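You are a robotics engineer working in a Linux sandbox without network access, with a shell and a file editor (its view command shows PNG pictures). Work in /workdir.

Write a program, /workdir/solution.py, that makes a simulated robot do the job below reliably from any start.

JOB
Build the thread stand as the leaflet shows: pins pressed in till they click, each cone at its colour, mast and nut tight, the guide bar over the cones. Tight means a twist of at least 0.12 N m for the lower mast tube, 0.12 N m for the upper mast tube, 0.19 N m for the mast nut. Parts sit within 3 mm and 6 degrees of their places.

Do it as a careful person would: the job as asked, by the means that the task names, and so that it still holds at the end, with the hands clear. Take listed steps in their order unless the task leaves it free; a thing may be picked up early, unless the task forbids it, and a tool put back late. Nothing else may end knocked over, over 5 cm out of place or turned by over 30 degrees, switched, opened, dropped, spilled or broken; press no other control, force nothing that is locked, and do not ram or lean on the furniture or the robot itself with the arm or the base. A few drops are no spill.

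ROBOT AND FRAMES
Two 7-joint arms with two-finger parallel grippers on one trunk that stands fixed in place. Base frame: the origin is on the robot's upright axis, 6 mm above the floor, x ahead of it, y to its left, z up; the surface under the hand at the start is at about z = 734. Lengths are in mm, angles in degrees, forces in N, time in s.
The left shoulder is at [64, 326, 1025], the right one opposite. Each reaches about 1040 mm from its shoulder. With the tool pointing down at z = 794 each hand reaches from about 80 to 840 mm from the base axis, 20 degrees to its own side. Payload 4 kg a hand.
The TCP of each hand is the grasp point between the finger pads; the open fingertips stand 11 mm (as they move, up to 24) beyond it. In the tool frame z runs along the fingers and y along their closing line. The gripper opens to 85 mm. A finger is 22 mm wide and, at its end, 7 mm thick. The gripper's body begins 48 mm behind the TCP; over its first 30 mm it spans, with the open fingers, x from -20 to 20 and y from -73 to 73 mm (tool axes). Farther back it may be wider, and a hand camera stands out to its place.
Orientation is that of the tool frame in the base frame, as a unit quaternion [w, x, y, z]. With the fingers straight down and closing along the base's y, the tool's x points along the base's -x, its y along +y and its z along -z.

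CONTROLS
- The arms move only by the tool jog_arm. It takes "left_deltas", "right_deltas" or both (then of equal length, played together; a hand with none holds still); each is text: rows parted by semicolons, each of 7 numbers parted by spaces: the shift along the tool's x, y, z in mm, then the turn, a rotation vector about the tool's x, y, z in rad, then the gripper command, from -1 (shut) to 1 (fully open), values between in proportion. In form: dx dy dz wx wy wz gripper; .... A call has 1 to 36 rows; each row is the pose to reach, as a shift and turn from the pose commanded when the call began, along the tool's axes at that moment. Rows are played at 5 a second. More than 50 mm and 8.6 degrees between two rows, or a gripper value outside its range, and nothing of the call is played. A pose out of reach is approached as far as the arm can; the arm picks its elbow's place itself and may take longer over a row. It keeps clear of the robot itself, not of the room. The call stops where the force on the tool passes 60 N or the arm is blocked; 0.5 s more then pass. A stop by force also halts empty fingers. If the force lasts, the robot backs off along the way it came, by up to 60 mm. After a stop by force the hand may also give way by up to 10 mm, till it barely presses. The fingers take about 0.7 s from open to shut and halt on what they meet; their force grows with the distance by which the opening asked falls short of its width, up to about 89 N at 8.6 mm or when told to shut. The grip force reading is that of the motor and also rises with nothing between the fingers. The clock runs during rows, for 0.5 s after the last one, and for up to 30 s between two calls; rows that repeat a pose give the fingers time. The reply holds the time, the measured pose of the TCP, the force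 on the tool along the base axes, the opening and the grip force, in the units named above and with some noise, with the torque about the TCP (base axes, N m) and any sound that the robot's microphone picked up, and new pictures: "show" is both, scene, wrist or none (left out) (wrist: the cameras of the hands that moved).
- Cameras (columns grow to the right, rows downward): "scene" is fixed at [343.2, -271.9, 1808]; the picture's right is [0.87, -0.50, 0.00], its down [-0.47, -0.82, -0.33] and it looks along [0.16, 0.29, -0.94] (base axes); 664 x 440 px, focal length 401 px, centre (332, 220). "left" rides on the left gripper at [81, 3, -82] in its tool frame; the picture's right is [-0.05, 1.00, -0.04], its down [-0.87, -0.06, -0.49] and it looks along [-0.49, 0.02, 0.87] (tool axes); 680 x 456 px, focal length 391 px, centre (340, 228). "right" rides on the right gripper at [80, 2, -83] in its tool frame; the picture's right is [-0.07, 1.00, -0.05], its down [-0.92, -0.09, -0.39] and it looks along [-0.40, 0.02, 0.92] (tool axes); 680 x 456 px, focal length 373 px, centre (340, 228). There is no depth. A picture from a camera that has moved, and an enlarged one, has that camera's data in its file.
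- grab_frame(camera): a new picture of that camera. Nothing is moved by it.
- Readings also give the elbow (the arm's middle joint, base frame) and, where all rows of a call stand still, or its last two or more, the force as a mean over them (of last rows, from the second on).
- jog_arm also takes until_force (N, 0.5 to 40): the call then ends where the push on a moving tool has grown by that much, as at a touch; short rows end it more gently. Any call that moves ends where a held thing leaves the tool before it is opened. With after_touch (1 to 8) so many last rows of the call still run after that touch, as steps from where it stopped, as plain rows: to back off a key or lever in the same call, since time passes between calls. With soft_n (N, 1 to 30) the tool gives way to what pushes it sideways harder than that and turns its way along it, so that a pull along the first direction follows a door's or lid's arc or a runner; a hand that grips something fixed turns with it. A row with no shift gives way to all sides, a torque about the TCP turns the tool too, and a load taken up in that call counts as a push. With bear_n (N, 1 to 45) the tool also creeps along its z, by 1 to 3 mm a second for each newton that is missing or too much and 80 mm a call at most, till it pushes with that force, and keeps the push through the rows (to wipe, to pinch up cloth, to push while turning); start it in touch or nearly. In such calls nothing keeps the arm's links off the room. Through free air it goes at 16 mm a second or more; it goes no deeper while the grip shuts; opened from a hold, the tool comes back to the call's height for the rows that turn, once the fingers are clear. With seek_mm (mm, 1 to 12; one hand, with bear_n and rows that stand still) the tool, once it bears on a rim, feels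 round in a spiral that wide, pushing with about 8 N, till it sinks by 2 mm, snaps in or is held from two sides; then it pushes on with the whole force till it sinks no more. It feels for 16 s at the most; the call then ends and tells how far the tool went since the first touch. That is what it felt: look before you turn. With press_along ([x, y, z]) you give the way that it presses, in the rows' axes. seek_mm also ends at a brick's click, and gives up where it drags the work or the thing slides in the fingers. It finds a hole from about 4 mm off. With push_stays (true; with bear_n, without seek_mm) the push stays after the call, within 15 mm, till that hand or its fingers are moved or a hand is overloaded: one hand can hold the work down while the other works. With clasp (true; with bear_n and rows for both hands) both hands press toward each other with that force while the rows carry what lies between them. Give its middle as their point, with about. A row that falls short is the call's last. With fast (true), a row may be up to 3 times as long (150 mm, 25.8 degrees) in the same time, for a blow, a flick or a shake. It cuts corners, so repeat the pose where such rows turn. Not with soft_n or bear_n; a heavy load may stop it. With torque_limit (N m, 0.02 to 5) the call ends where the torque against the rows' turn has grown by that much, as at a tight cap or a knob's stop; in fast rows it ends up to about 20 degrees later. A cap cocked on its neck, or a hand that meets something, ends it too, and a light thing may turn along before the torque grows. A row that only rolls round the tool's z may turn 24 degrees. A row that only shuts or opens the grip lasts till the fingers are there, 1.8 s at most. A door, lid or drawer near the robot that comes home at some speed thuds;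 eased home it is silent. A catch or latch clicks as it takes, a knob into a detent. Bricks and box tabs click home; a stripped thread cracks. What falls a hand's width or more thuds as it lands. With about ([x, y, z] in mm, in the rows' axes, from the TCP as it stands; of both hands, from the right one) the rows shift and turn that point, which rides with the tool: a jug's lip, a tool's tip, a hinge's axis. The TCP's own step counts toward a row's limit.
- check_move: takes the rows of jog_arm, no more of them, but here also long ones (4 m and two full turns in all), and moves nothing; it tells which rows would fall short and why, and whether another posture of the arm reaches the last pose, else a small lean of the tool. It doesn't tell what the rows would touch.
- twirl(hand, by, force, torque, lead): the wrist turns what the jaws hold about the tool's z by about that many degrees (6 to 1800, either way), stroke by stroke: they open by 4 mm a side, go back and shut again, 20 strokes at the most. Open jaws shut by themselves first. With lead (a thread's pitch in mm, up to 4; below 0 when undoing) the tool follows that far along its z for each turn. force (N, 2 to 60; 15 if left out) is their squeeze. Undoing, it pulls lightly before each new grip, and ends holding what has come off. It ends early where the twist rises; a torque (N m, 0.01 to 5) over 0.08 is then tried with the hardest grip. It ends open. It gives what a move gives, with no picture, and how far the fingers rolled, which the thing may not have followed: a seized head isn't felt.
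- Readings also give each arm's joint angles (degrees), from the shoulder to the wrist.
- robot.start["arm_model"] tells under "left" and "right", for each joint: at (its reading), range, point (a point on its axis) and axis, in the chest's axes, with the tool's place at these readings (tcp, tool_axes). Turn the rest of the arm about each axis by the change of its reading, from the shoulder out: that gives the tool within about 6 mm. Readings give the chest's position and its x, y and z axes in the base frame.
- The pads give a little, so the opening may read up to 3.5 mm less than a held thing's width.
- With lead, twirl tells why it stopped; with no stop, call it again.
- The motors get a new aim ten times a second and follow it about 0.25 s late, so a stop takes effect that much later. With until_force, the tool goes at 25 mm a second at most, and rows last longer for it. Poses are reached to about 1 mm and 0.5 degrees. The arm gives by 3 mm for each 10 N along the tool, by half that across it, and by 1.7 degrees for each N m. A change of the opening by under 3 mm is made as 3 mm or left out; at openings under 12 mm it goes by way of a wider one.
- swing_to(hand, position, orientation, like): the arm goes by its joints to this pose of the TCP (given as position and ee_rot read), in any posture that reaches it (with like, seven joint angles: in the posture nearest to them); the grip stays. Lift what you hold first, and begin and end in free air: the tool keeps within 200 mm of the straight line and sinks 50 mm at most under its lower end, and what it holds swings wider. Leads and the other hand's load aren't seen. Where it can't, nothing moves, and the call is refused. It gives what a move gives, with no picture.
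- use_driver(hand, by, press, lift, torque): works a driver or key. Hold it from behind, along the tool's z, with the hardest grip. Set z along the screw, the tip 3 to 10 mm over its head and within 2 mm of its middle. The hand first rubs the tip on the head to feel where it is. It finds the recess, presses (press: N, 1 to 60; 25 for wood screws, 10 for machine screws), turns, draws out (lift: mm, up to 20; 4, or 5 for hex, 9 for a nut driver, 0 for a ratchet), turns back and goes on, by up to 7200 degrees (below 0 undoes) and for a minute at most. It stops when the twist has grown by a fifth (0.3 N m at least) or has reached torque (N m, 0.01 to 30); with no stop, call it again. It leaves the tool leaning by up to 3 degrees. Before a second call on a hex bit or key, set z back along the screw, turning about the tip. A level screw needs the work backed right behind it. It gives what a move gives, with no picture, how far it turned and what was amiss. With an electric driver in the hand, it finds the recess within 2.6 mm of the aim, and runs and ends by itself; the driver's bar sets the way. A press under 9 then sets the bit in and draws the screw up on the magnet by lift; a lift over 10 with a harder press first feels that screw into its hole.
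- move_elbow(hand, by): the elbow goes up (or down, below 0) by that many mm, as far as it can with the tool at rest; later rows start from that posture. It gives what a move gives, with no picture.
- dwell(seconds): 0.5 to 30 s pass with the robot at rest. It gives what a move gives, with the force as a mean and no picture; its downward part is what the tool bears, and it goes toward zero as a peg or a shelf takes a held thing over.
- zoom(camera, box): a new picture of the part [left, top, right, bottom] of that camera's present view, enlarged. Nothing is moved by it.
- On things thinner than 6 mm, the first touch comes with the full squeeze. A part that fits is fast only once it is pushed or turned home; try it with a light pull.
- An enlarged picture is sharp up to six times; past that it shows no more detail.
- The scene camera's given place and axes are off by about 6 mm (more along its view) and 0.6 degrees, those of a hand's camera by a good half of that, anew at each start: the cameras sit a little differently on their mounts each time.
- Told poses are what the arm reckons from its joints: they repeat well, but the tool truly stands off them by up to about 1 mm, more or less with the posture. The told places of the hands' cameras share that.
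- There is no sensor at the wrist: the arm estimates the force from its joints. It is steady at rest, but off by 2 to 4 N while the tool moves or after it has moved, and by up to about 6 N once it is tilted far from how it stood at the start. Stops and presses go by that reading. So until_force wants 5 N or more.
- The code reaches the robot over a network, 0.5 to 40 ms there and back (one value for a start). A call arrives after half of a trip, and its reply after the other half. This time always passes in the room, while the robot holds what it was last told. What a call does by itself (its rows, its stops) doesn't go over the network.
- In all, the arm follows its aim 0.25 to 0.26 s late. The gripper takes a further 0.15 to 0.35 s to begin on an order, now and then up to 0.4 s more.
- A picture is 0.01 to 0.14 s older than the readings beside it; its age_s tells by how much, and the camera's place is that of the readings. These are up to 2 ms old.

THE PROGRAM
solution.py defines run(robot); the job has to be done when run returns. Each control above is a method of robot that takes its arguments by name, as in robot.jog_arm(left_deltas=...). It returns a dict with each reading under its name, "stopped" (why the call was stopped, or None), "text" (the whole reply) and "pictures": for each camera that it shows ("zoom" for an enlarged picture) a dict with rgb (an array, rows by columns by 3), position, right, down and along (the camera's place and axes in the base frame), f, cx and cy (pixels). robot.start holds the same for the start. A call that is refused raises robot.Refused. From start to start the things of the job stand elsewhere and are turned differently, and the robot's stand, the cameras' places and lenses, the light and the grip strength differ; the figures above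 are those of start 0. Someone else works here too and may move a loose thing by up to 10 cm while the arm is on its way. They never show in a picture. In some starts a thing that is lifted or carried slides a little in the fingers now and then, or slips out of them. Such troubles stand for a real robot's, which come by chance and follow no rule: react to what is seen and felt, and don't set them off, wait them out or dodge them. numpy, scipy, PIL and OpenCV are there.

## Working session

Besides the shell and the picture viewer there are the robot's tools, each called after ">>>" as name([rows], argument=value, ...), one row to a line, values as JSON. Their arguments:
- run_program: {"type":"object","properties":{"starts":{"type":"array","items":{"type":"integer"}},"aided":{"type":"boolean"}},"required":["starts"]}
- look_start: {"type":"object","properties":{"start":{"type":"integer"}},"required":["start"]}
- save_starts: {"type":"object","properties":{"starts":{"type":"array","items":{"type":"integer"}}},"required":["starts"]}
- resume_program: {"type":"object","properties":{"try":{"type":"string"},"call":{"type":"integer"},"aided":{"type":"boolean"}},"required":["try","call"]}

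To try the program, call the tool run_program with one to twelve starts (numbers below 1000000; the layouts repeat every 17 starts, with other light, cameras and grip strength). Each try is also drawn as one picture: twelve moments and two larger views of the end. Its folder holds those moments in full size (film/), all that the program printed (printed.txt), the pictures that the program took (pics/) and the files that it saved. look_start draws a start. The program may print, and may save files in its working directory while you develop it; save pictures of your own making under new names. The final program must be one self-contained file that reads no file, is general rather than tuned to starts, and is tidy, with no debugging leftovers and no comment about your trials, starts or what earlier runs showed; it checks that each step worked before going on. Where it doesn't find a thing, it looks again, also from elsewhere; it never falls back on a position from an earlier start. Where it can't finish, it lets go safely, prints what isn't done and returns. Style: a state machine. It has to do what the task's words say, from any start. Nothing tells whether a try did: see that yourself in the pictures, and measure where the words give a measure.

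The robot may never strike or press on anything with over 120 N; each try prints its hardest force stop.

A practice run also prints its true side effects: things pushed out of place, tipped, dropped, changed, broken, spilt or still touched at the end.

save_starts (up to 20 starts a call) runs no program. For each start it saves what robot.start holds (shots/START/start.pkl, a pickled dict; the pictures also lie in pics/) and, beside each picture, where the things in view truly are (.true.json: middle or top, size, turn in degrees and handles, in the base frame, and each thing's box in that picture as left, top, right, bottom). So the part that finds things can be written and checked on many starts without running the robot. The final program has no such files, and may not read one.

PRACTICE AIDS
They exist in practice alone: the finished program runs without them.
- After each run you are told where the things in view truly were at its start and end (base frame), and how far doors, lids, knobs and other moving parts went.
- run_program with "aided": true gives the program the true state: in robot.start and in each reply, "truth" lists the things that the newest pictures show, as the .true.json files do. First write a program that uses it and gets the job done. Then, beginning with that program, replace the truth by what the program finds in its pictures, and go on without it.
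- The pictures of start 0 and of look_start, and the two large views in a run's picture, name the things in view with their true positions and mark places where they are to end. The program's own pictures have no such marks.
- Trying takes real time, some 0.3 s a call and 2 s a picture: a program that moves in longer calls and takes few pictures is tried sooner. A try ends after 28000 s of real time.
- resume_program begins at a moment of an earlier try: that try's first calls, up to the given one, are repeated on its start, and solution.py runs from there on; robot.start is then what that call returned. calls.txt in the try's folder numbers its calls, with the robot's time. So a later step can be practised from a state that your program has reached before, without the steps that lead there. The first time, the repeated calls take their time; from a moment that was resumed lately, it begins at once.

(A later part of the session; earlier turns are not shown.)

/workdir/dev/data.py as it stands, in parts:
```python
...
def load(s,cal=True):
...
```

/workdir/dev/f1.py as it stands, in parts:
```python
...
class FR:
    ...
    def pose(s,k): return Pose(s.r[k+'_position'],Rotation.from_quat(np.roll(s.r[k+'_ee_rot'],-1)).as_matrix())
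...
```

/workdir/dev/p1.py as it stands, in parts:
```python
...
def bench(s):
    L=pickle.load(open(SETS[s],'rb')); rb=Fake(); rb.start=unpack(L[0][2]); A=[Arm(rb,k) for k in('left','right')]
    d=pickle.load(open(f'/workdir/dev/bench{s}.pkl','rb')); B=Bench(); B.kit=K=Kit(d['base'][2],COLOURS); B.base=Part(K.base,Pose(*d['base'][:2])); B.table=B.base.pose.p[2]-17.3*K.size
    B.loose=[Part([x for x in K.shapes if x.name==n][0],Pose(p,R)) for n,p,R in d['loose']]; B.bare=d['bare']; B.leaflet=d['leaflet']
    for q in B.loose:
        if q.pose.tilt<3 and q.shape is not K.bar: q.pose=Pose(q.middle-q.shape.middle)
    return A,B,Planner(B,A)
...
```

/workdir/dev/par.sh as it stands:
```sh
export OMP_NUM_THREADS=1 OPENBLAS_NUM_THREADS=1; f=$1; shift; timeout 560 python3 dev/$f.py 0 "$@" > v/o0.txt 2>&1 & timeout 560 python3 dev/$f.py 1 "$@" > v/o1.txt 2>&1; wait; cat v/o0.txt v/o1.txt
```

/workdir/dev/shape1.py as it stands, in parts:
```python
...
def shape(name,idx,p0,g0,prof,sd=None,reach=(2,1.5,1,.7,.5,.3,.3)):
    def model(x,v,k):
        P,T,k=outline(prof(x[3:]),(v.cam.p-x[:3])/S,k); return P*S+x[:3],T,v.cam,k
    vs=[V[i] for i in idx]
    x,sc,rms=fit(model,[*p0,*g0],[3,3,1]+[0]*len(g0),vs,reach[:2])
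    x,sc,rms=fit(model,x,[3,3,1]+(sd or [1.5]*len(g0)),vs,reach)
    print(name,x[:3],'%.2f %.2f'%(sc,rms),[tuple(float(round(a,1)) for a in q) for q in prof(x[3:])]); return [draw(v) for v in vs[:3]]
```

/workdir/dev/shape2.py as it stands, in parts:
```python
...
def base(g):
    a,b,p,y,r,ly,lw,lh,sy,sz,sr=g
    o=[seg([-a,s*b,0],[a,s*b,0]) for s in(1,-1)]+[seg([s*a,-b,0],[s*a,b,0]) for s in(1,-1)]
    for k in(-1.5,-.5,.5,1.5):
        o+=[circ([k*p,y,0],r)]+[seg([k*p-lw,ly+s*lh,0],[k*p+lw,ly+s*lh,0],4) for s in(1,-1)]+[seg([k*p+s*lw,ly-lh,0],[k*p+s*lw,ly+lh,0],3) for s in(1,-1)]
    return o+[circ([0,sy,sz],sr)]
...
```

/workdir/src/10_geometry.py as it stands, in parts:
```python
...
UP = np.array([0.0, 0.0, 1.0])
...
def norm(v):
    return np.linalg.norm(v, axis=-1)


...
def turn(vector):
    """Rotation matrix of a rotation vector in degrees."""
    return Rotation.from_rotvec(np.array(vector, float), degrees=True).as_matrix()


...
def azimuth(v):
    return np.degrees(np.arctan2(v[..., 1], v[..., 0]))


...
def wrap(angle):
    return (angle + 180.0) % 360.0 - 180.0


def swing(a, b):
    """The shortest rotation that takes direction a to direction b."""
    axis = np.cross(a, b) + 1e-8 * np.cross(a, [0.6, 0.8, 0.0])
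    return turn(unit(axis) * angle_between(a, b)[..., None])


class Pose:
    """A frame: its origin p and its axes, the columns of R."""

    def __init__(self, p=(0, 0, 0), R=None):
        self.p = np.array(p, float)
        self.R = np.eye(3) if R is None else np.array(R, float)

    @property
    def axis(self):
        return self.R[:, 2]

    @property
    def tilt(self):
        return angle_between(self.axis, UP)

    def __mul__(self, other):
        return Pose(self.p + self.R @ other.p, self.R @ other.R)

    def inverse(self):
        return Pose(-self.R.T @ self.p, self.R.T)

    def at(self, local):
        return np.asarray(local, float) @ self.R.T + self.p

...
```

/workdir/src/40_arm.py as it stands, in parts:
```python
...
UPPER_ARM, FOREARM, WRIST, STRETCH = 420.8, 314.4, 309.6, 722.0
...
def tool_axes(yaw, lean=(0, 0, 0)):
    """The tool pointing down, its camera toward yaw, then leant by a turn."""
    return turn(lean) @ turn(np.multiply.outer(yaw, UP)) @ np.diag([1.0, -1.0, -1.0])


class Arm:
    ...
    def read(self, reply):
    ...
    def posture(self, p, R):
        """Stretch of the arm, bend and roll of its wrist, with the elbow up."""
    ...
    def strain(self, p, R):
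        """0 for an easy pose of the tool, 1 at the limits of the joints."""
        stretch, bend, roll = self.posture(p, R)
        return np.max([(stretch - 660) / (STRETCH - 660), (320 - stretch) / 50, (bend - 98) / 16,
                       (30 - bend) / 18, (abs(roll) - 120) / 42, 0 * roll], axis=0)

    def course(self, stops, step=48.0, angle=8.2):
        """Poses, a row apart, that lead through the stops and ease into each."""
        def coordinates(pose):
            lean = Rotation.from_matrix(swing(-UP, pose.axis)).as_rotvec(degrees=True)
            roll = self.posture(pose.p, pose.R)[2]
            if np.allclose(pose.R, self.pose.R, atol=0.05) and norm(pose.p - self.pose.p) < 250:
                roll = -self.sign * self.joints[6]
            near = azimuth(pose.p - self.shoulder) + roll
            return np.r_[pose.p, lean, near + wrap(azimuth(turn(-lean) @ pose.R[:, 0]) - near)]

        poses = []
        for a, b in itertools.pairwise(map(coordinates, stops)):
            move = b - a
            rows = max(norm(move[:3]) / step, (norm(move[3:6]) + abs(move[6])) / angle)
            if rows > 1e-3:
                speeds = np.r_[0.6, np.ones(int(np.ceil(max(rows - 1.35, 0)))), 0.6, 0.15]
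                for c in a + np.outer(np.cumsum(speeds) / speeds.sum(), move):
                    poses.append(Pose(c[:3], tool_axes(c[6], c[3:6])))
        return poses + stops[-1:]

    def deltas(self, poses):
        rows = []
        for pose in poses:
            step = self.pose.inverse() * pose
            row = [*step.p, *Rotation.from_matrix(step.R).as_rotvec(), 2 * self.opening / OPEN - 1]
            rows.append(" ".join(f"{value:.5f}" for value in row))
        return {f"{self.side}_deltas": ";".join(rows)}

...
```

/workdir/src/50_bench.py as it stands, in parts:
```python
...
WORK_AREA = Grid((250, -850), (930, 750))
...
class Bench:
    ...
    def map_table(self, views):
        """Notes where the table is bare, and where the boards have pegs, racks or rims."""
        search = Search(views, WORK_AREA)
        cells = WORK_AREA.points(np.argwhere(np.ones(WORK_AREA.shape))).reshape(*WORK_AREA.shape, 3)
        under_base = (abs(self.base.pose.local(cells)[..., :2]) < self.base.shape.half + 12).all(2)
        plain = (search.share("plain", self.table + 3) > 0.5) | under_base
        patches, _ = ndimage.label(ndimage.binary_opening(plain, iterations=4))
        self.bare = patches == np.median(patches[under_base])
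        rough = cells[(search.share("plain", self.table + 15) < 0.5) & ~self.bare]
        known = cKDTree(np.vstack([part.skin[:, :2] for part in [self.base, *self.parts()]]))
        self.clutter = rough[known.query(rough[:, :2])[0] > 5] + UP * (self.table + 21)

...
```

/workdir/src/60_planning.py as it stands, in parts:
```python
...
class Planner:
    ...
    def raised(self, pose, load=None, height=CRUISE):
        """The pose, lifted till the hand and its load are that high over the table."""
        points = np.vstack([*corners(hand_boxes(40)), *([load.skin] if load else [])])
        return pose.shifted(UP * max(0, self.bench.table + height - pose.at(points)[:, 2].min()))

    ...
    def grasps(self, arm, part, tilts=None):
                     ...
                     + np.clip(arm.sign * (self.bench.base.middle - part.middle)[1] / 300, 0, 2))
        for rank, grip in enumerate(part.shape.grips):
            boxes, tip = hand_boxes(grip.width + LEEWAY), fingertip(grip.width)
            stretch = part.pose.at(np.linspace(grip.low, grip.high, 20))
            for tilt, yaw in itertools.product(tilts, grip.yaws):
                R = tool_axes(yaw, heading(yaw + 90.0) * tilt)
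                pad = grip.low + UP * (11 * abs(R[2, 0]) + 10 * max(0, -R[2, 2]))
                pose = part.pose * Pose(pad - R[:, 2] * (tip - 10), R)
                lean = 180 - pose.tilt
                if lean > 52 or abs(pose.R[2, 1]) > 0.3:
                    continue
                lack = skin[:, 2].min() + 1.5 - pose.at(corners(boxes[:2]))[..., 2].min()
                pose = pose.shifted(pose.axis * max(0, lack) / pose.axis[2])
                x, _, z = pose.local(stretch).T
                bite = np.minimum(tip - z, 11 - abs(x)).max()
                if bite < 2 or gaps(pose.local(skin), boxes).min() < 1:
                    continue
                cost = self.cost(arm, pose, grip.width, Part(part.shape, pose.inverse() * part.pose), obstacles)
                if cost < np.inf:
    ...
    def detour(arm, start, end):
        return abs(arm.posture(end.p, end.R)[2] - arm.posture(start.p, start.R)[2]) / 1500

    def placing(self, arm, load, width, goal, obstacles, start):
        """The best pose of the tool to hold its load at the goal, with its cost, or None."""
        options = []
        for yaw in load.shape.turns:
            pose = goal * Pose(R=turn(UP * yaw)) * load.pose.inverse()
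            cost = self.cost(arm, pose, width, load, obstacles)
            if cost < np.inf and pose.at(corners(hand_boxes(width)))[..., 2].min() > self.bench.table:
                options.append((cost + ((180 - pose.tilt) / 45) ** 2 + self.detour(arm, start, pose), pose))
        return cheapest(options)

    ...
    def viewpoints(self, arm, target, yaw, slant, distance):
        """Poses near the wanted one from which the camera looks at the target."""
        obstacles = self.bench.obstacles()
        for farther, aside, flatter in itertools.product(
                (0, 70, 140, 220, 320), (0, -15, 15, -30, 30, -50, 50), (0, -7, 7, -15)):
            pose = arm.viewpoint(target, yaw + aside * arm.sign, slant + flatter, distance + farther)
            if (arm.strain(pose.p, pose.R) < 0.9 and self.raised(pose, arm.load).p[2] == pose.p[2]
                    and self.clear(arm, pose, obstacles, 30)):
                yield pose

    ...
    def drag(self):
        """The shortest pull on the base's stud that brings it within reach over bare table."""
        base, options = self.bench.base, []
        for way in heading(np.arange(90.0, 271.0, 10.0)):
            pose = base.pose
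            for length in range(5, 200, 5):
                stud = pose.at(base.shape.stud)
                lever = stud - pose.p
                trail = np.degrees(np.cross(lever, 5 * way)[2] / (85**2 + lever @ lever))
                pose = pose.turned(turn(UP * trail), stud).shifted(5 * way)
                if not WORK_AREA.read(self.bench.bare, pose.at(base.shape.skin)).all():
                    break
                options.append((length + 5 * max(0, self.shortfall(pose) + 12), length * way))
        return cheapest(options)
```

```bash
        target = self.bench.base.middle + UP * 100 if self.bench.base else np.array([650, 0, 850])
        if (watcher.watched is not None and norm(watcher.watched - target) < 40
                and self.planner.apart(watcher, watcher.pose, worker, way)):
            return
        for pose in self.planner.viewpoints(watcher, target, 110 * watcher.sign, 60, 500):
            if self.planner.apart(watcher, pose, worker, way):
                stops = next(self.planner.routes(watcher, pose), None)
                if stops and watcher.can_follow(watcher.course([watcher.pose, *stops])):
                    watcher.move(*stops, brisk=not watcher.load)
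                    watcher.watched = target
                    return
        raise Setback(f"the {watcher.side} arm can't make way")

    def go(self, arm, goal, then=None):
        """Moves a hand to a goal, provided that it can go on to the pose then."""
        arm.watched = None
        self.planner.failed.append(then or goal)
        for stops in itertools.islice(self.planner.routes(arm, goal), 2):
            way = arm.course([arm.pose, *stops, then or goal])
            self.post_watcher(self.other(arm), way)
            if arm.can_follow(way):
                self.planner.failed.pop()
                return arm.move(*stops, brisk=not (arm.load or then))
        raise Setback(f"the {arm.side} arm finds no way")

    def look_from(self, arm, sights):
        """Pictures for those of the sights (target, yaw, slant, distance) that the arm gets to."""
        views = []
        arm.opening = 0 if arm.load else OPEN
        for sight in sights:
            for pose in itertools.islice(self.planner.viewpoints(arm, *sight), 0, 9, 4):
                with contextlib.suppress(Setback):
                    self.go(arm, pose)
                    views.append(arm.snap())
                    break
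        return views

    def look_at_seat(self, part):
        """Looks with both hands at a part near its seat. Returns the pictures and the seat."""
        bench, step, arm = self.bench, self.step, self.arm
        near = arm.snap()
        far = self.other(arm).snap((part.middle + bench.seat(step).p) / 2, 90)
        far.blank(arm.pose, hand_boxes(arm.width))
        screens = [part, *bench.parts()]
        base = fit(bench.base, [near], (6, 4, 2, 1, 1), (2, 2, 0), (0, 0, 2), screens=screens)
        if base.score > SURE:
            bench.base = base
        seat, support = bench.seat(step), bench.base
        if step.onto:
            support = Part(step.onto.shape, bench.seat(step.onto))
            screens = [other for other in screens if norm(other.pose.p - support.pose.p) > 1]
            seen = fit(support, [near], (2, 1, 0.7), (0.5, 0.5, 0), screens=screens)
            if seen.score > LIKELY:
                seat, support = seat.shifted(seen.middle - support.middle), seen
            LOG('support', seen.score, seen.pose.p-bench.seat(step.onto).p)
        anchor = max((fit(thing, [far], (4, 2, 1, 0.7), (2, 2, 2), screens=screens)
                      for thing in (support, bench.base)), key=lambda thing: min(thing.score, 0.3))
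        LOG('base', base.score, base.pose.p, 'anchor', anchor.shape.name, anchor.score, anchor.middle-(support if anchor.shape is support.shape else bench.base).middle)
        if anchor.score > LIKELY:
            known = support if anchor.shape is support.shape else bench.base
            far.camera = far.camera.shifted(known.middle - anchor.middle)
        elif base.score < SURE:
            SHOW([near, far], [part, support, bench.base])
            bench.base.score = 0
            raise Setback("the base is not where it was")
        return [near, far], seat

    # States

    def begin(self):
        """Brings each arm to its own side, with its elbow up."""
        for arm in self.arms[::-1]:
            pose = arm.viewpoint(*self.tour(arm)[0])
            if arm.joints[1] < 0:
                arm.unfold(pose)
            else:
                arm.move(pose, brisk=True)
        return self.survey

    def tour(self, arm):
        """Sights that cover an arm's side of the table; they differ from survey to survey."""
        sights = [(np.array([830, 0, 830]), yaw * arm.sign, 55, 560) for yaw in (145, 122)]
        row = (500, 280, 60) if arm.sign > 0 else (-580, -320, -60)
        for k, spin in enumerate((130, 0, -130)):
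            for y in row[::(-1) ** k]:
                target = np.array([570, y, 745]) + 50 * bool(self.surveys) * heading(130.0 * self.surveys)
                sights.append((target, azimuth(target - arm.shoulder) + spin * arm.sign, 25, 370))
        return sights

    def survey(self):
        """Looks over the whole table for the base and the parts."""
        bench = self.bench
        views = [view for arm in self.arms for view in self.look_from(arm, self.tour(arm))]
        self.surveys += 1
        if not bench.base:
            bench.leaflet = find_leaflet(calibrate(self.arms, views), bench.table)
        bench.find_base(views)
        untouched = not bench.mounted()
        if untouched:
            refine_calibration(self.arms, views, [bench.base])
        bench.loose = []
        bench.find_parts(views, WORK_AREA)
        if untouched:
            refine_calibration(self.arms, views, [bench.base, *bench.loose])
            bench.check_parts(views, list(bench.loose))
        bench.map_table(views)
        LOG('size', bench.kit.size, 'table', bench.table, bench.base.pose.p, bench.base.pose.tilt, len(views), [(p.shape.name, p.middle.round().tolist(), round(float(p.score),2), round(p.pose.tilt)) for p in bench.loose])
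        return self.survey if self.surveys < 2 and any(map(bench.missing, bench.kit.shapes)) else self.choose

    def choose(self):
        """Picks the leaflet's next step, a part for it, and the way to take that part."""
        bench, planner = self.bench, self.planner
        steps = [step for step in bench.kit.steps if not step.done]
        if not steps:
            return self.inspect
        if planner.shortfall(bench.base.pose) > -4 and self.drags < 3 and not bench.mounted():
            return self.fetch_base
        self.step = step = min(steps, key=lambda step: (
            step.number, -norm(bench.seat(step).p - self.arms[step.number % 2].shoulder)))
        step.tries += 1
        parts = [part for part in bench.loose if part.shape is step.shape]
        if step.tries > MOST_TRIES or not parts:
            return self.survey if not parts and self.surveys < MOST_SURVEYS else self.finish
        self.stage, self.grasp, self.fumbles = None, None, 0
        seated = [part for part in parts if bench.on_seat(part, step)]
        if seated:
            self.grasp = cheapest(planner.all_grasps(seated, [0] if step.twist else None))
        else:
            self.grasp = planner.transfer(planner.all_grasps(parts), bench.seat(step))
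            if not self.grasp:
                self.grasp, self.stage = planner.way_round(parts[0], bench.seat(step))
        if not self.grasp:
            raise Setback(f"no hand reaches the {step.shape.name}")
        LOG('PLAN', step.shape.name, self.grasp.arm.side, self.grasp.cost, self.grasp.pose.p, 'lean', 180-self.grasp.pose.tilt, 'seated' if seated else '', self.stage and self.stage.p)
        self.arm = self.grasp.arm
        return self.approach

    def fetch_base(self):
        """Draws the base nearer by its stud, so that a hand can turn the nut on the mast."""
        bench = self.bench
        self.drags += 1
        grasp, pull = cheapest(self.planner.all_grasps([bench.base])), self.planner.drag()
        if not (grasp and pull):
            raise Setback("the base can't be drawn nearer")
        self.arm = arm = grasp.arm
        arm.opening = 50
        self.go(arm, grasp.pose.shifted(UP * 60), grasp.pose)
        stud = bench.base.pose.at(bench.kit.base.stud)
        self.sight_base(bench.base.pose)
        pose = grasp.pose.shifted(bench.base.pose.at(bench.kit.base.stud) - stud)
        arm.grip(grasp.width + LEEWAY)
        arm.move(pose.shifted(UP * 15))
        arm.lower(pose)
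        arm.grip(0)
        bench.base.score = 0
        if abs(arm.width - grasp.width) > 3:
            raise Setback("the base's stud is not between the fingers")
        start = arm.pose
        arm.jog(arm.course([start, start.shifted(pull[1])], 6), until_force=30)
        moved = bench.base.pose.shifted((arm.pose.p - start.p) * [1, 1, 0])
        LOG('drag', pull, moved.p)
        arm.grip(50)
        arm.move(arm.pose.shifted(UP * 90))
        self.sight_base(moved)
        return self.choose

    def sight_base(self, pose):
        """Finds the base under the hand, turned about its stud by whatever angle."""
        shape, views = self.bench.kit.base, [self.arm.snap()]
        base = max((fit(Part(shape, pose.turned(turn(UP * angle), pose.at(shape.stud))), views,
                        (6, 4, 2, 1, 1), (3, 3, 0), (0, 0, 3)) for angle in range(-25, 26, 5)),
                   key=lambda base: base.score)
        SHOW(views, [base])
        if base.score < SURE:
            self.bench.base.score = 0
            raise Setback("the base is not where it was")
        self.bench.base = base

    def approach(self):
        """Brings the hand over the part, and looks whether that is still there."""
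        _, arm, part, pose, width = self.grasp
        load = Part(part.shape, pose.inverse() * part.pose)
        arm.opening = width + LEEWAY
        self.go(arm, self.planner.above(pose, load), pose)
        view = arm.snap(part.middle, 35 + norm(part.skin - part.middle).max())
        screens = [other for other in self.bench.parts(part) if not other.overlaps(part)]
        seen = fit(part, [view], (3, 2, 1, 0.7, 0.7), (2, 2, 0.05), (0.02, 0.02, 1), screens=screens)
        LOG('seen', seen.score, part.score, seen.middle-part.middle); SHOW([view], [seen])
        if seen.score < LIKELY or norm(seen.middle - part.middle) > 4:
            raise Setback(f"the {part.shape.name} is not where it was")
        self.grasp, part.pose = self.grasp._replace(pose=seen.pose * load.pose.inverse()), seen.pose
        return self.take

    def take(self):
        _, arm, part, pose, width = self.grasp
        arm.lower(pose)
        if norm(arm.pose.p - pose.p) > 2.5:
            self.planner.failed.append(pose)
            raise Setback(f"the fingers met something beside the {part.shape.name}")
        hold = arm.pose.inverse() * part.pose
        arm.grip(0)
        LOG('width', arm.width, width, hold.p)
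        if abs(arm.width - width) > 2.5 + 0.1 * width:
            raise Setback(f"the {part.shape.name} is not between the fingers")
        arm.load = Part(part.shape, hold)
        self.bench.loose.remove(part)
        return self.fasten if self.bench.on_seat(part, self.step) else self.carry

    def carry(self):
        """Brings the part over its seat, or over the spot where it is to be put down."""
        arm, step = self.arm, self.step
        option = self.planner.placing(arm, arm.load, arm.width, self.stage or self.bench.seat(step),
                                      self.bench.obstacles(), arm.pose)
        if not option:
            raise Setback(f"the {step.shape.name} can't be put in place as it is held")
        self.place = option[1]
        LOG('place', option[0], self.place.p, 180-self.place.tilt, arm.posture(self.place.p, self.place.R))
        hover = self.place.shifted(UP * (HOVER if self.stage else HOVER + step.mouth))
        if step.number > 5 and not self.stage:
            hover = hover.shifted(-12 * heading(azimuth(hover.R[:, 0])))
        self.go(arm, hover, self.place)
        return self.put_down if self.stage else self.align

    def put_down(self):
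        arm = self.arm
        arm.lower(self.place.shifted(-6 * UP))
        self.spot, arm.load = arm.pose.p, None
        arm.grip(arm.width + LEEWAY)
        return self.search

    def align(self):
        """Measures how the part sits in the fingers and where its seat is."""
        arm, step = self.arm, self.step
        for _ in range(3):
            part = Part(step.shape, arm.pose * arm.load.pose)
            views, seat = self.look_at_seat(part)
            held = max((fit(part, views, reaches, (2, 0.5, 2), (0.5, 3, 0.5), axes=arm.pose.R,
                            screens=self.bench.mounted())
                        for reaches in ((2, 1, 0.7, 0.7), (8, 6, 4, 3, 2, 1, 0.7, 0.7))),
                       key=lambda held: held.score)
            LOG('held', held.score, arm.pose.local(held.pose.p)-arm.load.pose.p, angle_between(held.pose.axis, part.pose.axis), 'off', held.pose.p-seat.p, arm.width); SHOW(views, [held, self.bench.base, *self.bench.mounted()])
            if held.score < 0.2:
                raise Setback(f"the {step.shape.name} is not seen in the hand")
            arm.load.pose = arm.pose.inverse() * held.pose
            R = seat.R @ held.pose.R.T if step.shape is self.bench.kit.bar else swing(held.pose.axis, seat.axis)
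            self.place = arm.pose.turned(R, held.pose.p).shifted(seat.p - held.pose.p)
            if norm(held.skin - part.skin).max() < 3:
                return self.insert
            arm.move(self.place.shifted(UP * (HOVER + step.mouth)))
        raise Setback(f"the {step.shape.name} keeps shifting in the fingers")

    def insert(self):
        """Lowers the part onto its seat, and feels for the way in if it catches."""
        arm, step, place = self.arm, self.step, self.place

        def caught():
            LOG('height', arm.pose.p - place.p)
            return arm.pose.p[2] - place.p[2] > step.play + min(3, (step.mouth - step.play) * 0.6)

        arm.move(place.shifted(UP * (step.mouth + 5)), step=8)
        arm.lower(place.shifted(-3 * UP))
        if caught():
            LOG(arm.bear(10, 3, seek_mm=2.5)['stopped'])
            arm.lower(Pose([*arm.pose.p[:2], place.p[2] - 3], arm.pose.R))
        if caught():
            raise Setback(f"the {step.shape.name} does not go onto its seat")
        return self.fasten

    def fasten(self):
        """Chooses what makes the part fast; a screwed part has to be held along the tool's axis."""
        kit, step, load = self.bench.kit, self.step, self.arm.load
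        self.placed, self.fast = Part(step.shape, self.arm.pose * load.pose), not step.play
        if step.shape is kit.pin:
            return self.press
        if step.shape is kit.bar:
            return self.swivel
        centred = load.pose.tilt > 177.5 and norm(load.pose.at(step.shape.grips[0].high)[:2]) < 1.2
        return self.screw if step.twist and centred else self.release

    def press(self):
        arm = self.arm
        for force in (30, 44):
            reply = arm.bear(force, 6)
            LOG('press', force, reply.get('heard'), (arm.pose * arm.load.pose).p - self.bench.seat(self.step).p, reply['stopped'])
            if "snap" in reply["text"]:
                break
        self.placed.pose, self.fast = self.bench.seat(self.step), True
        return self.release

    def swivel(self):
        """Turns the guide bar about the mast till it is over the cones."""
        arm, bar = self.arm, self.placed.pose
        R = turn(UP * wrap(azimuth(self.bench.base.pose.R[:, 0]) - azimuth(bar.R[:, 0])))
        arm.move(arm.pose.turned(R, bar.p), step=2)
        self.placed.pose = bar.turned(R, bar.p)
        return self.release

    def screw(self):
        arm, step = self.arm, self.step
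        arm.load, self.spot = None, arm.pose.p
        for _ in range(5):
            reply = arm.read(self.robot.twirl(hand=arm.side, by=1800, force=30, torque=step.twist, lead=1.25))
            arm.opening = arm.width
            LOG('twirl', reply.get('fingers rolled'), reply['stopped'], arm.pose.p)
            if reply["stopped"]:
                break
        self.fast = "torque asked for" in (reply["stopped"] or "")
        if self.fast:
            self.placed.pose = self.bench.seat(step)
        return self.release

    def release(self):
        arm = self.arm
        arm.load, self.spot = None, arm.pose.p
        arm.grip(self.grasp.width + LEEWAY)
        arm.move(self.planner.above(arm.pose, Part(self.step.shape, arm.pose.inverse() * self.placed.pose)),
                 step=20)
        return self.verify

    def verify(self):
        """Looks whether the part is home. One that only rests on its seat is taken anew."""
        bench, step = self.bench, self.step
        views, seat = self.look_at_seat(self.placed)
        screens = [other for other in bench.mounted() if not other.overlaps(self.placed)]
        part = fit(self.placed, views, (4, 3, 2, 1, 0.7, 0.7), (1, 1, 2), (1, 1, 2), screens=screens)
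        error = seat.inverse() * part.pose
        askew = step.shape is bench.kit.bar and abs(azimuth(error.R[:, 0])) > 1.2
        LOG('VERIFY', step.shape.name, part.score, error.p, error.tilt, azimuth(error.R[:, 0]), self.fast); SHOW(views, [part])
        if part.score < 0.2 or not bench.on_seat(part, step):
            raise Setback(f"the {step.shape.name} is not on its seat")
        if self.fast and error.p[2] < 2 and not askew:
            step.done = True
        else:
            bench.loose.append(part)
        return self.choose

    def recover(self):
        """Goes on from whatever a setback has left."""
        arm, bench = self.arm, self.bench
        if not bench.base:
            return self.survey if self.surveys < MOST_SURVEYS else self.finish
        if arm.load:
            arm.grip(0)
            if arm.width < 4:
                arm.load, self.spot = None, arm.pose.p
        if not arm.load and arm.opening == 0:
            arm.grip(arm.width + LEEWAY)
        if not bench.base.score:
            return self.find_base
        if arm.load:
            self.fumbles += 1
            if self.fumbles > 2:
                self.stage = self.grasp.part.pose
            return self.carry if self.fumbles < 6 else self.finish
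        if self.grasp and self.grasp.part in bench.loose:
            self.spot = self.grasp.part.middle
        return self.search if self.grasp else self.choose

    def look_round(self, spot):
        """Pictures of a spot of the table from several sides."""
        target, views = np.r_[spot[:2], self.bench.table + 20], []
        for arm in sorted(self.arms, key=lambda arm: (bool(arm.load), norm(target - arm.shoulder))):
            if len(views) < 4:
                spins = np.array([-130, -45, 45, 130]) * (1 if arm.sign * arm.joints[6] > 0 else -1)
                views += self.look_from(arm, [(target, azimuth(target - arm.shoulder) + spin, 27, 310)
                                              for spin in spins])
        return views

    def find_base(self):
        self.bench.find_base(self.look_round(self.bench.base.middle))
        return self.recover

    def search(self):
        """Looks again round the spot where a part was lost or put down."""
        bench, spot = self.bench, self.spot[:2]
        views = self.look_round(spot)
        near = [part for part in bench.loose if norm(part.middle[:2] - spot) < 110]
        bench.check_parts(views, near)
        bench.find_parts(views, Grid(spot - 160, spot + 160))
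        bench.mistaken += [part for part in near if bench.missing(part.shape) and part.score < 0.33
                           and not any(map(part.overlaps, bench.loose))]
        LOG('search', spot, len(views), [(p.shape.name, p.middle.round().tolist(), round(float(p.score),2), round(p.pose.tilt)) for p in bench.loose if norm(p.middle[:2]-spot)<230]); SHOW(views, bench.loose)
        return self.choose

    def inspect(self):
        return self.finish

    def finish(self):
        """Takes the hands clear, and tells what is not done."""
        for arm in (self.arm, self.other(self.arm)):
            with contextlib.suppress(Setback, self.robot.Refused):
                self.post_watcher(arm)
        undone = [step.shape.name for step in self.bench.kit.steps if not step.done] if self.bench.kit else ["all"]
        print(f"Not done: {', '.join(undone)}." if undone else "The thread stand is built.")


def run(robot):
    Builder(robot).run()
E
sed -i 's/^import collections/import collections\nimport contextlib/' src/10_geometry.py
cat > dev/rec.py <<'E'

# ---- recorder (development only)
import pickle as _pk, time as _tm, builtins as _bi
cv2.setNumThreads(1)
def _pack(r):
    r=dict(r); r['pictures']={k:{**{a:b for a,b in p.items() if a!='rgb'},'png':cv2.imencode('.png',np.ascontiguousarray(p['rgb']))[1]} for k,p in (r.get('pictures') or {}).items()}; return r
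class _Rec:
    def __init__(s,robot): s._r=robot; s.Refused=robot.Refused; s.start=robot.start; s.n=0; s.sim=0; s.t0=_tm.time(); s.f=open('calls.pks','wb'); s.put(('start',{},_pack(robot.start),0))
    def put(s,x): _pk.dump(x,s.f); s.f.flush()
    def __getattr__(s,name):
        def call(**kw):
            t=_tm.time(); s.n+=1
            try: r=getattr(s._r,name)(**kw)
            except s.Refused as e: s.put((name,kw,str(e),0)); raise
            s.sim=r.get('time_s',s.sim); s.put((name,kw,_pack(r),_tm.time()-t))
            if name=='check_move' and 'every row' not in r['text']: LOG('CHECK',r['text'][-330:].replace('\n',' '))
            if r.get('heard') not in(None,'snap'): LOG('HEARD',r['heard'])
            return r
        return call
def LOG(*a):
    a=[f'{x:.2f}' if isinstance(x,float) else x for x in a]
    if a[0]=='>': _bi.print(f'>{a[1]}',end=' ',file=_log,flush=True)
    else: _bi.print(f'[{_R.n} {_R.sim:.0f}/{_tm.time()-_R.t0:.0f}s]',*a,file=_log,flush=True)
def SHOW(views,parts):
    ims=[]
    for v in views:
        im=v.rgb[...,::-1].copy()
        for p in parts:
            if not v.shows(p.skin).any(): continue
            m=Misfit(v,p,.7)
            for q,(e,a,l) in zip(v.project(m.points),m.table):
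                if l>0: cv2.circle(im,tuple(np.round(q*16).astype(int).tolist()),12,(0,255,0) if a*np.exp(-e*e)>.3 else (255,0,255),-1,cv2.LINE_AA,4)
        im[cv2.Canny(v.open*255,50,100)>0]=(255,255,0)
        ims.append(cv2.resize(im,(680,456)))
    if ims: cv2.imwrite(f'show{_R.n:04d}.jpg',np.hstack(ims))
def print(*a): LOG('!!',*a); _bi.print(f'[{_R.n}]',*(str(x)[:110] for x in a))
_run=run
def run(robot):
    global _R,_log
    np.set_printoptions(precision=1,suppress=True,linewidth=200,legacy='1.25')
    _R=_Rec(robot); _log=open('log.txt','w')
    _run(_R)
E
cat > dev/build.sh <<'E'
#!/bin/sh
# build.sh dev|final
cd /workdir
if [ "$1" = final ]; then cat src/*.py | grep -v -E '^\s*(LOG|SHOW)\(' > solution.py; else cat src/*.py dev/rec.py > solution.py; fi
python3 -c "import ast;ast.parse(open('solution.py').read())"; wc -l solution.py
E
chmod +x dev/build.sh
sed -i "s/            LOG(arm.bear(10, 3, seek_mm=2.5)\['stopped'\])/            arm.bear(10, 3, seek_mm=2.5)\n            LOG('SEEK', arm.pose.p - place.p)/" src/70_builder.py
cat > dev/f1.py <<'E'
# kinematic dry run of the state machine
exec(open('/workdir/dev/p1.py').read())
class FR:
    class Refused(Exception): pass
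    def __init__(s,start): s.start=start; s.r=dict(start); s.t=0; s.B=None
    def pose(s,k): return Pose(s.r[k+'_position'],Rotation.from_quat(np.roll(s.r[k+'_ee_rot'],-1)).as_matrix())
    def set(s,k,P):
        a=s.B.arms[k=='right']; s.r[k+'_position']=P.p; s.r[k+'_ee_rot']=np.roll(Rotation.from_matrix(P.R).as_quat(),1); s.r[k+'_joint angles']=[0,20,0,70,0,80,-a.sign*a.posture(P.p,P.R)[2]]
    def rows(s,kw):
        k='left' if 'left_deltas' in kw else 'right'; R=np.array([[float(x) for x in r.split()] for r in kw[k+'_deltas'].split(';')]); assert len(R)<=36
        return k,R,[s.pose(k)*Pose(r[:3],turn(np.degrees(r[3:6]))) for r in R]
    def check_move(s,**kw):
        k,R,P=s.rows(kw); a=s.B.arms[k=='right']; m=max(a.strain(p.p,p.R) for p in P)
        if m>1.2: LOG('!!check',m,[np.round(a.posture(p.p,p.R)) for p in P if a.strain(p.p,p.R)==m][0])
        return {'text':'every row is in reach' if m<=1.2 else ''}
    def jog_arm(s,**kw):
        k,R,P=s.rows(kw); f=3 if kw.get('fast') else 1; B=s.B
        for a,b in zip([s.pose(k)]+P,P): assert norm(a.p-b.p)<50*f and np.degrees(Rotation.from_matrix(a.R.T@b.R).magnitude())<8.6*f,(a.p,b.p)
        s.set(k,P[-1]); s.t+=len(R)/5+.5; w=(R[-1,6]+1)*42.5
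        if 'until_force' in kw and B.arm.load: s.set(k,B.place)
        s.r[k+'_width']=w or (B.grasp.width if B.grasp else 7.6); return {**s.r,'stopped':None,'text':'snap'}
    def swing_to(s,hand,position,orientation,like): s.set(hand,Pose(position,Rotation.from_quat(np.roll(orientation,-1)).as_matrix())); return s.r
    def twirl(s,**k): return {**s.r,'stopped':'torque asked for'}
class FV:
    camera=Pose()
    def blank(*a): pass
Arm.snap=lambda *a:FV()
def fit(part,*a,**k): p=Part(part.shape,part.pose); p.score=.6-1e-4*abs(wrap(azimuth(p.pose.R[:,0])-yaw0)); return p
def LOG(*a):
    global o
    if VERB: print(*a)
    if a[0] in('drag','!!check'): o+=f' {a}'
    if a[0]=='PLAN': o+=f' {a[1].replace("cone h","h").replace("mast n","n")[:2]}{a[2][0].upper()}{a[3]:.1f}{a[7][:1]}'+('>ST' if a[8] is not None else '')
def SHOW(*a): pass
calibrate=refine_calibration=lambda *a:None
sel=[int(a) for a in sys.argv[2:]] or [s for s in sorted(SETS) if s not in(2,18)]; VERB=len(sel)==1
for s in sel[int(sys.argv[1])::2]:
    A,B0,P=bench(s); rb=FR(A[0].robot.start); b=rb.B=Builder(rb); o=f'{s}:'; t=time.time(); yaw0=azimuth(B0.base.pose.R[:,0]); B0.base.score=.7
    find_leaflet=lambda *a:B0.leaflet
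    def fb(v): b.bench.kit,b.bench.base,b.bench.table=B0.kit,B0.base,B0.table
    def fp(v,g):
        if g is WORK_AREA: b.bench.loose=B0.loose
        elif b.stage and b.bench.missing(b.step.shape): b.bench.loose.append(Part(b.step.shape,b.stage))
    b.bench.find_base=fb; b.bench.find_parts=fp; b.bench.check_parts=b.bench.map_table=lambda *a:None; b.bench.bare=B0.bare
    b.run(); print(o,'sim %.0fs real %.0fs'%(rb.t,time.time()-t),flush=True)
E
sh dev/par.sh f1 2>&1 | cut -c1-420 | uniq | head -70
```

```text
The thread stand is built.
17: piL0.7 piL0.2 piL0.2 piL0.2 loR0.6 loL0.5s hoL0.3 hoL1.1 hoL0.9 hoL0.2 blR1.4 grR0.5 yeR0.3 reR0.1 upR0.5 upL0.8s guL0.5 nuL0.9 nuL0.6s sim 467s real 17s
The thread stand is built.
20: ('drag', (np.float64(39.061342599426325), array([-3.83,  3.21,  0.  ])), array([710.72, 197.1 , 767.48])) piL0.6 piL0.6 piL0.2 piL0.2 loL1.4 loL0.6s hoL0.7 hoL2.4 hoL0.4 hoL0.2 blR3.6 grR3.1 yeL2.9 reR2.2 upR1.9 upL1.7s guL0.8 nuL1.3 nuL1.5s sim 483s real 17s
The thread stand is built.
22: piL0.5 piL0.1 piL0.1 piL0.1 loR0.4 hoL0.5 hoL0.3 hoL0.3 hoL0.3 blR0.4 grR0.7>ST grL3.9 yeR0.4 reR0.1 upR0.1 guL0.6 nuR0.6 nuR0.3s sim 498s real 22s
The thread stand is built.
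24: piL0.5 piL0.1 piL0.1 piL0.1 loR1.4 loL0.9s hoL0.2 hoL0.1 hoL0.2 hoL0.1 reL2.3 yeR1.7 grR0.6 blR0.2 upR1.1 upL1.4s guL1.3 nuR1.5 nuL1.6s sim 479s real 16s
The thread stand is built.
26: piL0.7 piL0.2 piL0.1 piL0.1 loR0.5 loL0.5s hoL0.3 hoL0.4 hoL0.3 hoL0.3 blR0.9 grR0.6 yeR0.8 reR0.6 upR0.3 upL0.5s guL0.4 nuR0.7 nuL0.5s sim 472s real 17s
The thread stand is built.
28: ('drag', (np.float64(189.50231463171463), array([-34.47,  -6.08,   0.  ])), array([679.81,  47.31, 748.89])) ('drag', (np.float64(48.7874607051009), array([-28.19,  10.26,   0.  ])), array([651.62,  57.57, 748.89])) piL1.1 piL0.3 piL0.2 piL0.1 loR1.0 loL1.0s hoL0.8 hoL1.6 hoL0.2 hoL1.2 blR1.4 grR0.6 yeR1.0 reR0.2 upR1.1 upL1.6s guL1.0 nuR1.5 nuL1.7s sim 514s real 16s
The thread stand is built.
30: piL0.7 piL0.2 piL0.1 piL0.1 loR0.6 loL0.4s hoL0.3 hoL0.2 hoL0.3 hoL0.2 blR5.0 grR0.5 yeR0.1 reR0.6 upR0.5 upL0.4s guL0.8 nuL0.9 nuL0.2s sim 476s real 17s
The thread stand is built.
32: piL0.5 piL0.2 piL0.2 piL0.2 loR0.5 loL0.4s hoL0.2 hoL0.2 hoL0.3 hoL0.3 blR1.2 grR0.4 yeR0.2 reR0.1 upR0.2 upL0.5s guL0.3 nuR0.6 nuL0.5s sim 480s real 19s
The thread stand is built.
19: piR1.5 piL2.0 piL1.2 piL1.1 loR0.4 hoR0.9 hoR1.4 hoR2.6 hoL1.5 blR0.5 grR5.5 yeR0.1 reR0.1 upR0.1 guL2.6>ST guR0.9 nuR0.1 sim 511s real 17s
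Setback: the left arm finds no way
The thread stand is built.
21: piL0.9 piL0.2 piL0.1 piL0.1 loR0.4 hoR0.9 hoL0.7 ('!!check', np.float64(1.3583522024328227), array([ 329.,   47., -177.])) ('!!check', np.float64(1.402441532663752), array([336.,  52., 179.])) ('!!check', np.float64(1.4002491341245562), array([ 325.,   51., -179.])) ('!!check', np.float64(1.4002491341245562), array([ 325.,   51., -179.])) ('!!check', np.float64(1.3585997032925283), array([ 342.,   51., -177.])) (
The thread stand is built.
23: piL0.5 piL0.2 piL0.2 piL0.2 loR0.4 hoL0.5 hoL0.3 hoL0.2 hoL0.2 blR0.5 grR0.2 yeR0.1 reR0.1 upR0.1 guL0.9 nuR0.5 sim 442s real 18s
The thread stand is built.
25: piL0.5 piL0.1 piL0.1 piL0.1 loR0.4 hoL0.5 hoL0.2 hoL0.1 hoL0.2 blR0.5 grR0.2 yeR0.1 reR0.1 upR0.1 guL0.5 nuR0.4 sim 429s real 17s
Setback: no hand reaches the upper mast tube
Not done: upper mast tube, guide bar, mast nut.
27: ('drag', (np.float64(203.6882556320876), array([-19.7 ,   3.47,   0.  ])), array([697.26,  19.67, 755.19])) ('drag', (np.float64(153.44173199989598), array([-10.,   0.,   0.])), array([687.26,  19.67, 755.19])) ('drag', (np.float64(129.4232793423953), array([-2.5 ,  4.33,  0.  ])), array([684.76,  24.  , 755.19])) piL1.2 piL0.5 piL0.5 piL0.4 loR0.9 loL1.9s hoL1.1 hoR2.2 hoL1.5 hoL0.3 blR1.5 grR1.0 yeR0.8 reR0.4 u
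The thread stand is built.
29: piL0.5 piL0.1 piL0.1 piL0.1 loR0.9 loL0.5s hoL0.2 hoL0.1 hoL0.3 hoL0.2 reR1.6 yeR1.1 grR0.7 blR3.2 upR0.6 upL0.5s guL0.3 nuL0.9 sim 464s real 16s
The thread stand is built.
31: ('drag', (50, array([-43.3, -25. ,   0. ])), array([595.83, -45.81, 766.21])) piL1.3 piL0.5 piL0.2 piL0.3 loR0.5 loR0.5s hoL1.0 hoL2.4 hoL0.2 hoL0.6 blR0.9 grR0.2 yeR0.1 reR0.1 upR0.2 upR1.2s guL1.2 nuR0.6 nuR1.3s sim 489s real 18s
The thread stand is built.
35: piR1.5 piL1.0 piL0.2 piL0.2 loR0.4 hoR1.3 hoR2.4 hoL0.6 hoL0.1 reR0.5 yeR0.1 grR0.1 blR0.1 upR0.1 guL1.2 nuR0.6 nuR0.2s sim 459s real 17s
```

```bash
cd /workdir && timeout 100 python3 dev/f1.py 0 21 2>&1 | grep -B7 -m1 -A3 check | cut -c1-200; python3 - <<'E'
import pickle,cv2,numpy as np
cv2.imwrite('v/a.png',np.hstack([pickle.load(open(f'dev/bench{s}.pkl','rb'))['bare'].astype(np.uint8)*255 for s in(27,28)]))
E
```

```text
> verify
support 0.6 [0. 0. 0.]
base 0.6 [513.24 -95.12 756.46] anchor pin 0.6 [0. 0. 0.]
VERIFY cone holder 0.583000007250092 [ 0. -0.  0.] 5.729547533935167e-07 169.99992911351436 True
> choose
PLAN cone holder left 0.6678221532889475 [454.24 381.1  777.97] lean 0.0  None
> approach
!!check 1.3583522024328227 [ 329.   47. -177.]
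!!check 1.402441532663752 [336.  52. 179.]
Setback: the left arm finds no way
> recover
```

View /workdir/v/a.png

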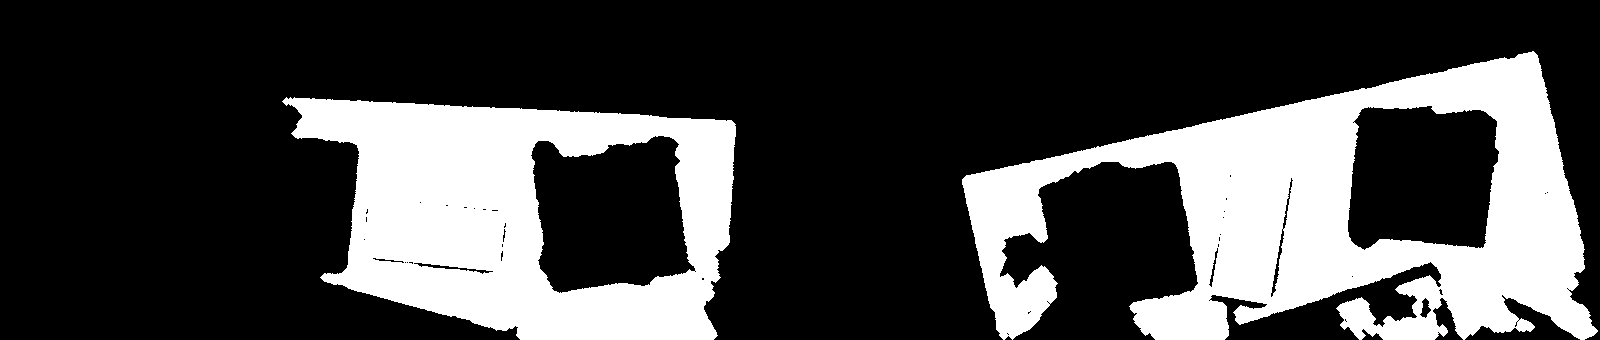

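```bash
cd /workdir && python3 - <<'E'
p='src/40_arm.py'; s=open(p).read()
a=s.index('    def course'); b=s.index('    def deltas')
s=s[:a]+'''    def course(self, stops, step=48.0, angle=8.2):
        """Poses, a row apart, that lead through the stops and ease into each."""
        def bearing(p, axis):
            return azimuth(p - WRIST * axis - self.shoulder)

        def coordinates(pose):
            lean = Rotation.from_matrix(swing(-UP, pose.axis)).as_rotvec(degrees=True)
            spin = azimuth(turn(-lean) @ pose.R[:, 0]) - bearing(pose.p, pose.axis)
            roll = self.posture(pose.p, pose.R)[2]
            if np.allclose(pose.R, self.pose.R, atol=0.15) and norm(pose.p - self.pose.p) < 350:
                roll = -self.sign * self.joints[6]
            return np.r_[pose.p, lean, roll + wrap(spin - roll)]

        def pose_at(c):
            return Pose(c[:3], tool_axes(c[6] + bearing(c[:3], turn(c[3:6]) @ -UP), c[3:6]))

        poses = []
        for a, b in itertools.pairwise(map(coordinates, stops)):
            pieces = [p.inverse() * q for p, q in itertools.pairwise(map(pose_at, np.linspace(a, b, 11)))]
            rows = 10 * max(max(norm(piece.p) / step, piece.angle / angle) for piece in pieces)
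            if rows > 1e-3:
                speeds = np.r_[0.6, np.ones(int(np.ceil(max(rows - 1.35, 0)))), 0.6, 0.15]
                poses += map(pose_at, a + np.outer(np.cumsum(speeds) / speeds.sum(), b - a))
        return poses + stops[-1:]

'''+s[b:]
open(p,'w').write(s)
p='src/10_geometry.py'; s=open(p).read()
s=s.replace('''    def __mul__''','''    @property
    def angle(self):
        return np.degrees(Rotation.from_matrix(self.R).magnitude())

    def __mul__''')
open(p,'w').write(s)
p='src/50_bench.py'; s=open(p).read()
s=s.replace("self.base.shape.half + 12","self.base.shape.half + 19").replace("self.bare = patches == np.median(patches[under_base])","self.bare = ndimage.binary_closing(patches == np.median(patches[under_base]))")
open(p,'w').write(s)
p='src/60_planning.py'; s=open(p).read()
s=s.replace("if (arm.strain(pose.p, pose.R) < 0.9 and self.raised(pose, arm.load).p[2] == pose.p[2]\n","if (arm.strain(pose.p, pose.R) < 0.9 and arm.posture(pose.p, pose.R)[0] > 380\n                    and self.raised(pose, arm.load).p[2] == pose.p[2]\n")
s=s.replace('''                options.append((cost + ((180 - pose.tilt) / 45) ** 2 + self.detour(arm, start, pose), pose))''','''                lean = 180 - pose.tilt
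                cost += (lean / 45) ** 2 + 0.9 * (screwed and lean > 3) + self.detour(arm, start, pose)
                options.append((cost, pose))''').replace('''        options = []
        for yaw in load''','''        screwed = any(step.twist for step in self.bench.kit.steps if step.shape is load.shape)
        options = []
        for yaw in load''')
s=s.replace("if not WORK_AREA.read(self.bench.bare, pose.at(base.shape.skin)).all():","if not WORK_AREA.read(self.bench.bare, pose.at(base.shape.skin)).all():")
open(p,'w').write(s)
p='dev/p1.py'; s=open(p).read()
s=s.replace("B.bare=d['bare']","B.bare=ndimage.binary_closing(d['bare'],iterations=3)")
open(p,'w').write(s)
E
sh dev/par.sh f1 2>&1 | sed 's/np.float64//g' | cut -c1-330 | grep -v "is built" | head -70
```

```text
17: piL0.7 piL0.2 piL0.2 piL0.2 loR1.5 loL0.5s hoL0.3 hoL1.1 hoL0.9 hoL0.2 blR1.4 grR0.5 yeR0.3 reR0.1 upR1.4 upL0.8s guL0.5 nuL1.8 nuL0.6s sim 461s real 19s
Setback: the right arm can't make way
Setback: the right arm can't make way
Setback: the right arm can't make way
Setback: the right arm can't make way
Setback: the right arm can't make way
Setback: the right arm can't make way
Not done: red cone, yellow cone, upper mast tube, guide bar, mast nut.
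20: ('drag', (15, array([-11.49,   9.64,   0.  ])), array([703.06, 203.53, 767.48])) piL0.6 piL0.5 piL0.2 piL0.2 loL2.4 loL0.4s hoL0.6 hoL1.8 hoL0.3 hoL0.1 blR3.6 grR3.0 yeL2.9 sim 360s real 16s
22: piL0.5 piL0.1 piL0.1 piL0.1 loR0.4 hoL0.5 hoL0.3 hoL0.3 hoL0.3 blR0.4 grR0.7>ST grL3.9 yeR0.4 reR0.1 upR0.1 guL0.6 nuR0.8 sim 485s real 24s
24: piL0.5 piL0.1 piL0.1 piL0.1 loR2.3 loL0.9s hoL0.2 hoL0.1 hoL0.2 hoL0.1 reL2.3 yeR1.7 grR0.6 blR0.2 upR2.0 upL1.4s guL1.3 nuR2.4 nuL1.6s sim 473s real 17s
26: piL0.7 piL0.2 piL0.1 piL0.1 loR1.4 hoL0.6 hoL0.4 hoL0.3 hoL0.3 blR0.9 grR0.6 yeR0.8 reR0.6 upR1.2 upL0.5s guL0.4 nuL0.9 sim 437s real 19s
28: ('drag', (65, array([-61.08,  22.23,   0.  ])), array([653.2 ,  75.62, 748.89])) piL1.0 piL0.3 piL0.1 piL0.1 loR2.2 loL0.8s hoL0.7 hoL1.3 hoL0.2 hoL1.2 blR1.4 grR0.7 yeR1.0 reR0.2 upR2.0 upL1.4s guL0.9 nuR2.4 nuL1.5s sim 487s real 18s
30: piL0.7 piL0.2 piL0.1 piL0.1 loR1.5 loL0.4s hoL0.3 hoL0.2 hoL0.3 hoL0.2 blR5.0 grR0.5 yeR0.1 reR0.6 upR1.4 upL0.4s guL0.8 nuL1.8 nuL0.2s sim 471s real 19s
32: piL0.5 piL0.2 piL0.2 piL0.2 loR0.7 hoL0.5 hoL0.2 hoL0.3 hoL0.3 blR1.2 grR0.4 yeR0.2 reR0.1 upR1.1 upL0.5s guL0.3 nuL1.3 sim 449s real 20s
19: piR1.5 piL2.0 piL1.2 piL1.1 loR0.4 hoR0.9 hoR1.4 hoR2.6 hoL1.5 blR0.5 grR5.5 yeR0.1 reR0.1 upR0.1 guL2.6>ST guR0.9 nuR0.1 sim 500s real 18s
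21: piL0.9 piL0.2 piL0.1 piL0.1 loR0.4 hoR0.9 hoL0.6 hoL0.3 hoL0.2 reR0.4 yeR0.2 grR0.1 blR0.1 upR0.1 guL0.9 nuR0.5 sim 426s real 18s
23: piL0.5 piL0.2 piL0.2 piL0.2 loR0.4 hoL0.5 hoL0.3 hoL0.2 hoL0.2 blR0.5 grR0.2 yeR0.1 reR0.1 upR0.1 guL0.9 nuR0.5 sim 437s real 19s
25: piL0.5 piL0.1 piL0.1 piL0.1 loR0.4 hoL0.5 hoL0.2 hoL0.1 hoL0.2 blR0.5 grR0.2 yeR0.1 reR0.1 upR0.1 guL0.5 nuR0.4 sim 423s real 18s
27: ('drag', ((60.164745068666434), array([-51.96,  30.  ,   0.  ])), array([665.  ,  46.2 , 755.19])) piL0.9 piL0.5 piL0.2 piL0.2 loR1.7 loL0.8s hoL0.7 hoR2.1 hoL1.1 hoL0.3 blR1.5 grR0.9 yeR0.8 reR0.3 upR1.4 upL1.3s guL0.6 nuR1.9 nuL1.5s sim 492s real 18s
29: piL0.5 piL0.1 piL0.1 piL0.1 loR1.8 loL0.5s hoL0.2 hoL0.1 hoL0.3 hoL0.2 reR1.6 yeR1.1 grR0.7 blR3.2 upR1.5 upL0.5s guL0.3 nuL0.9 sim 456s real 18s
31: ('drag', ((37.48657080065982), array([-30.31,  17.5 ,   0.  ])), array([608.82,  -3.31, 766.21])) piL1.1 piL0.4 piL0.2 piL0.3 loR1.5 loL0.7s hoL0.6 hoL1.5 hoL0.2 hoL0.6 blR0.9 grR0.3 yeR0.1 reR0.1 upR1.4 upL1.4s guL0.9 nuR1.9 nuL1.5s sim 488s real 19s
35: piR1.5 piL1.0 piL0.2 piL0.2 loR0.4 hoR1.3 hoR2.4 hoL0.6 hoL0.1 reR0.5 yeR0.1 grR0.1 blR0.1 upR0.1 guL1.2 nuR0.6 sim 445s real 18s
```

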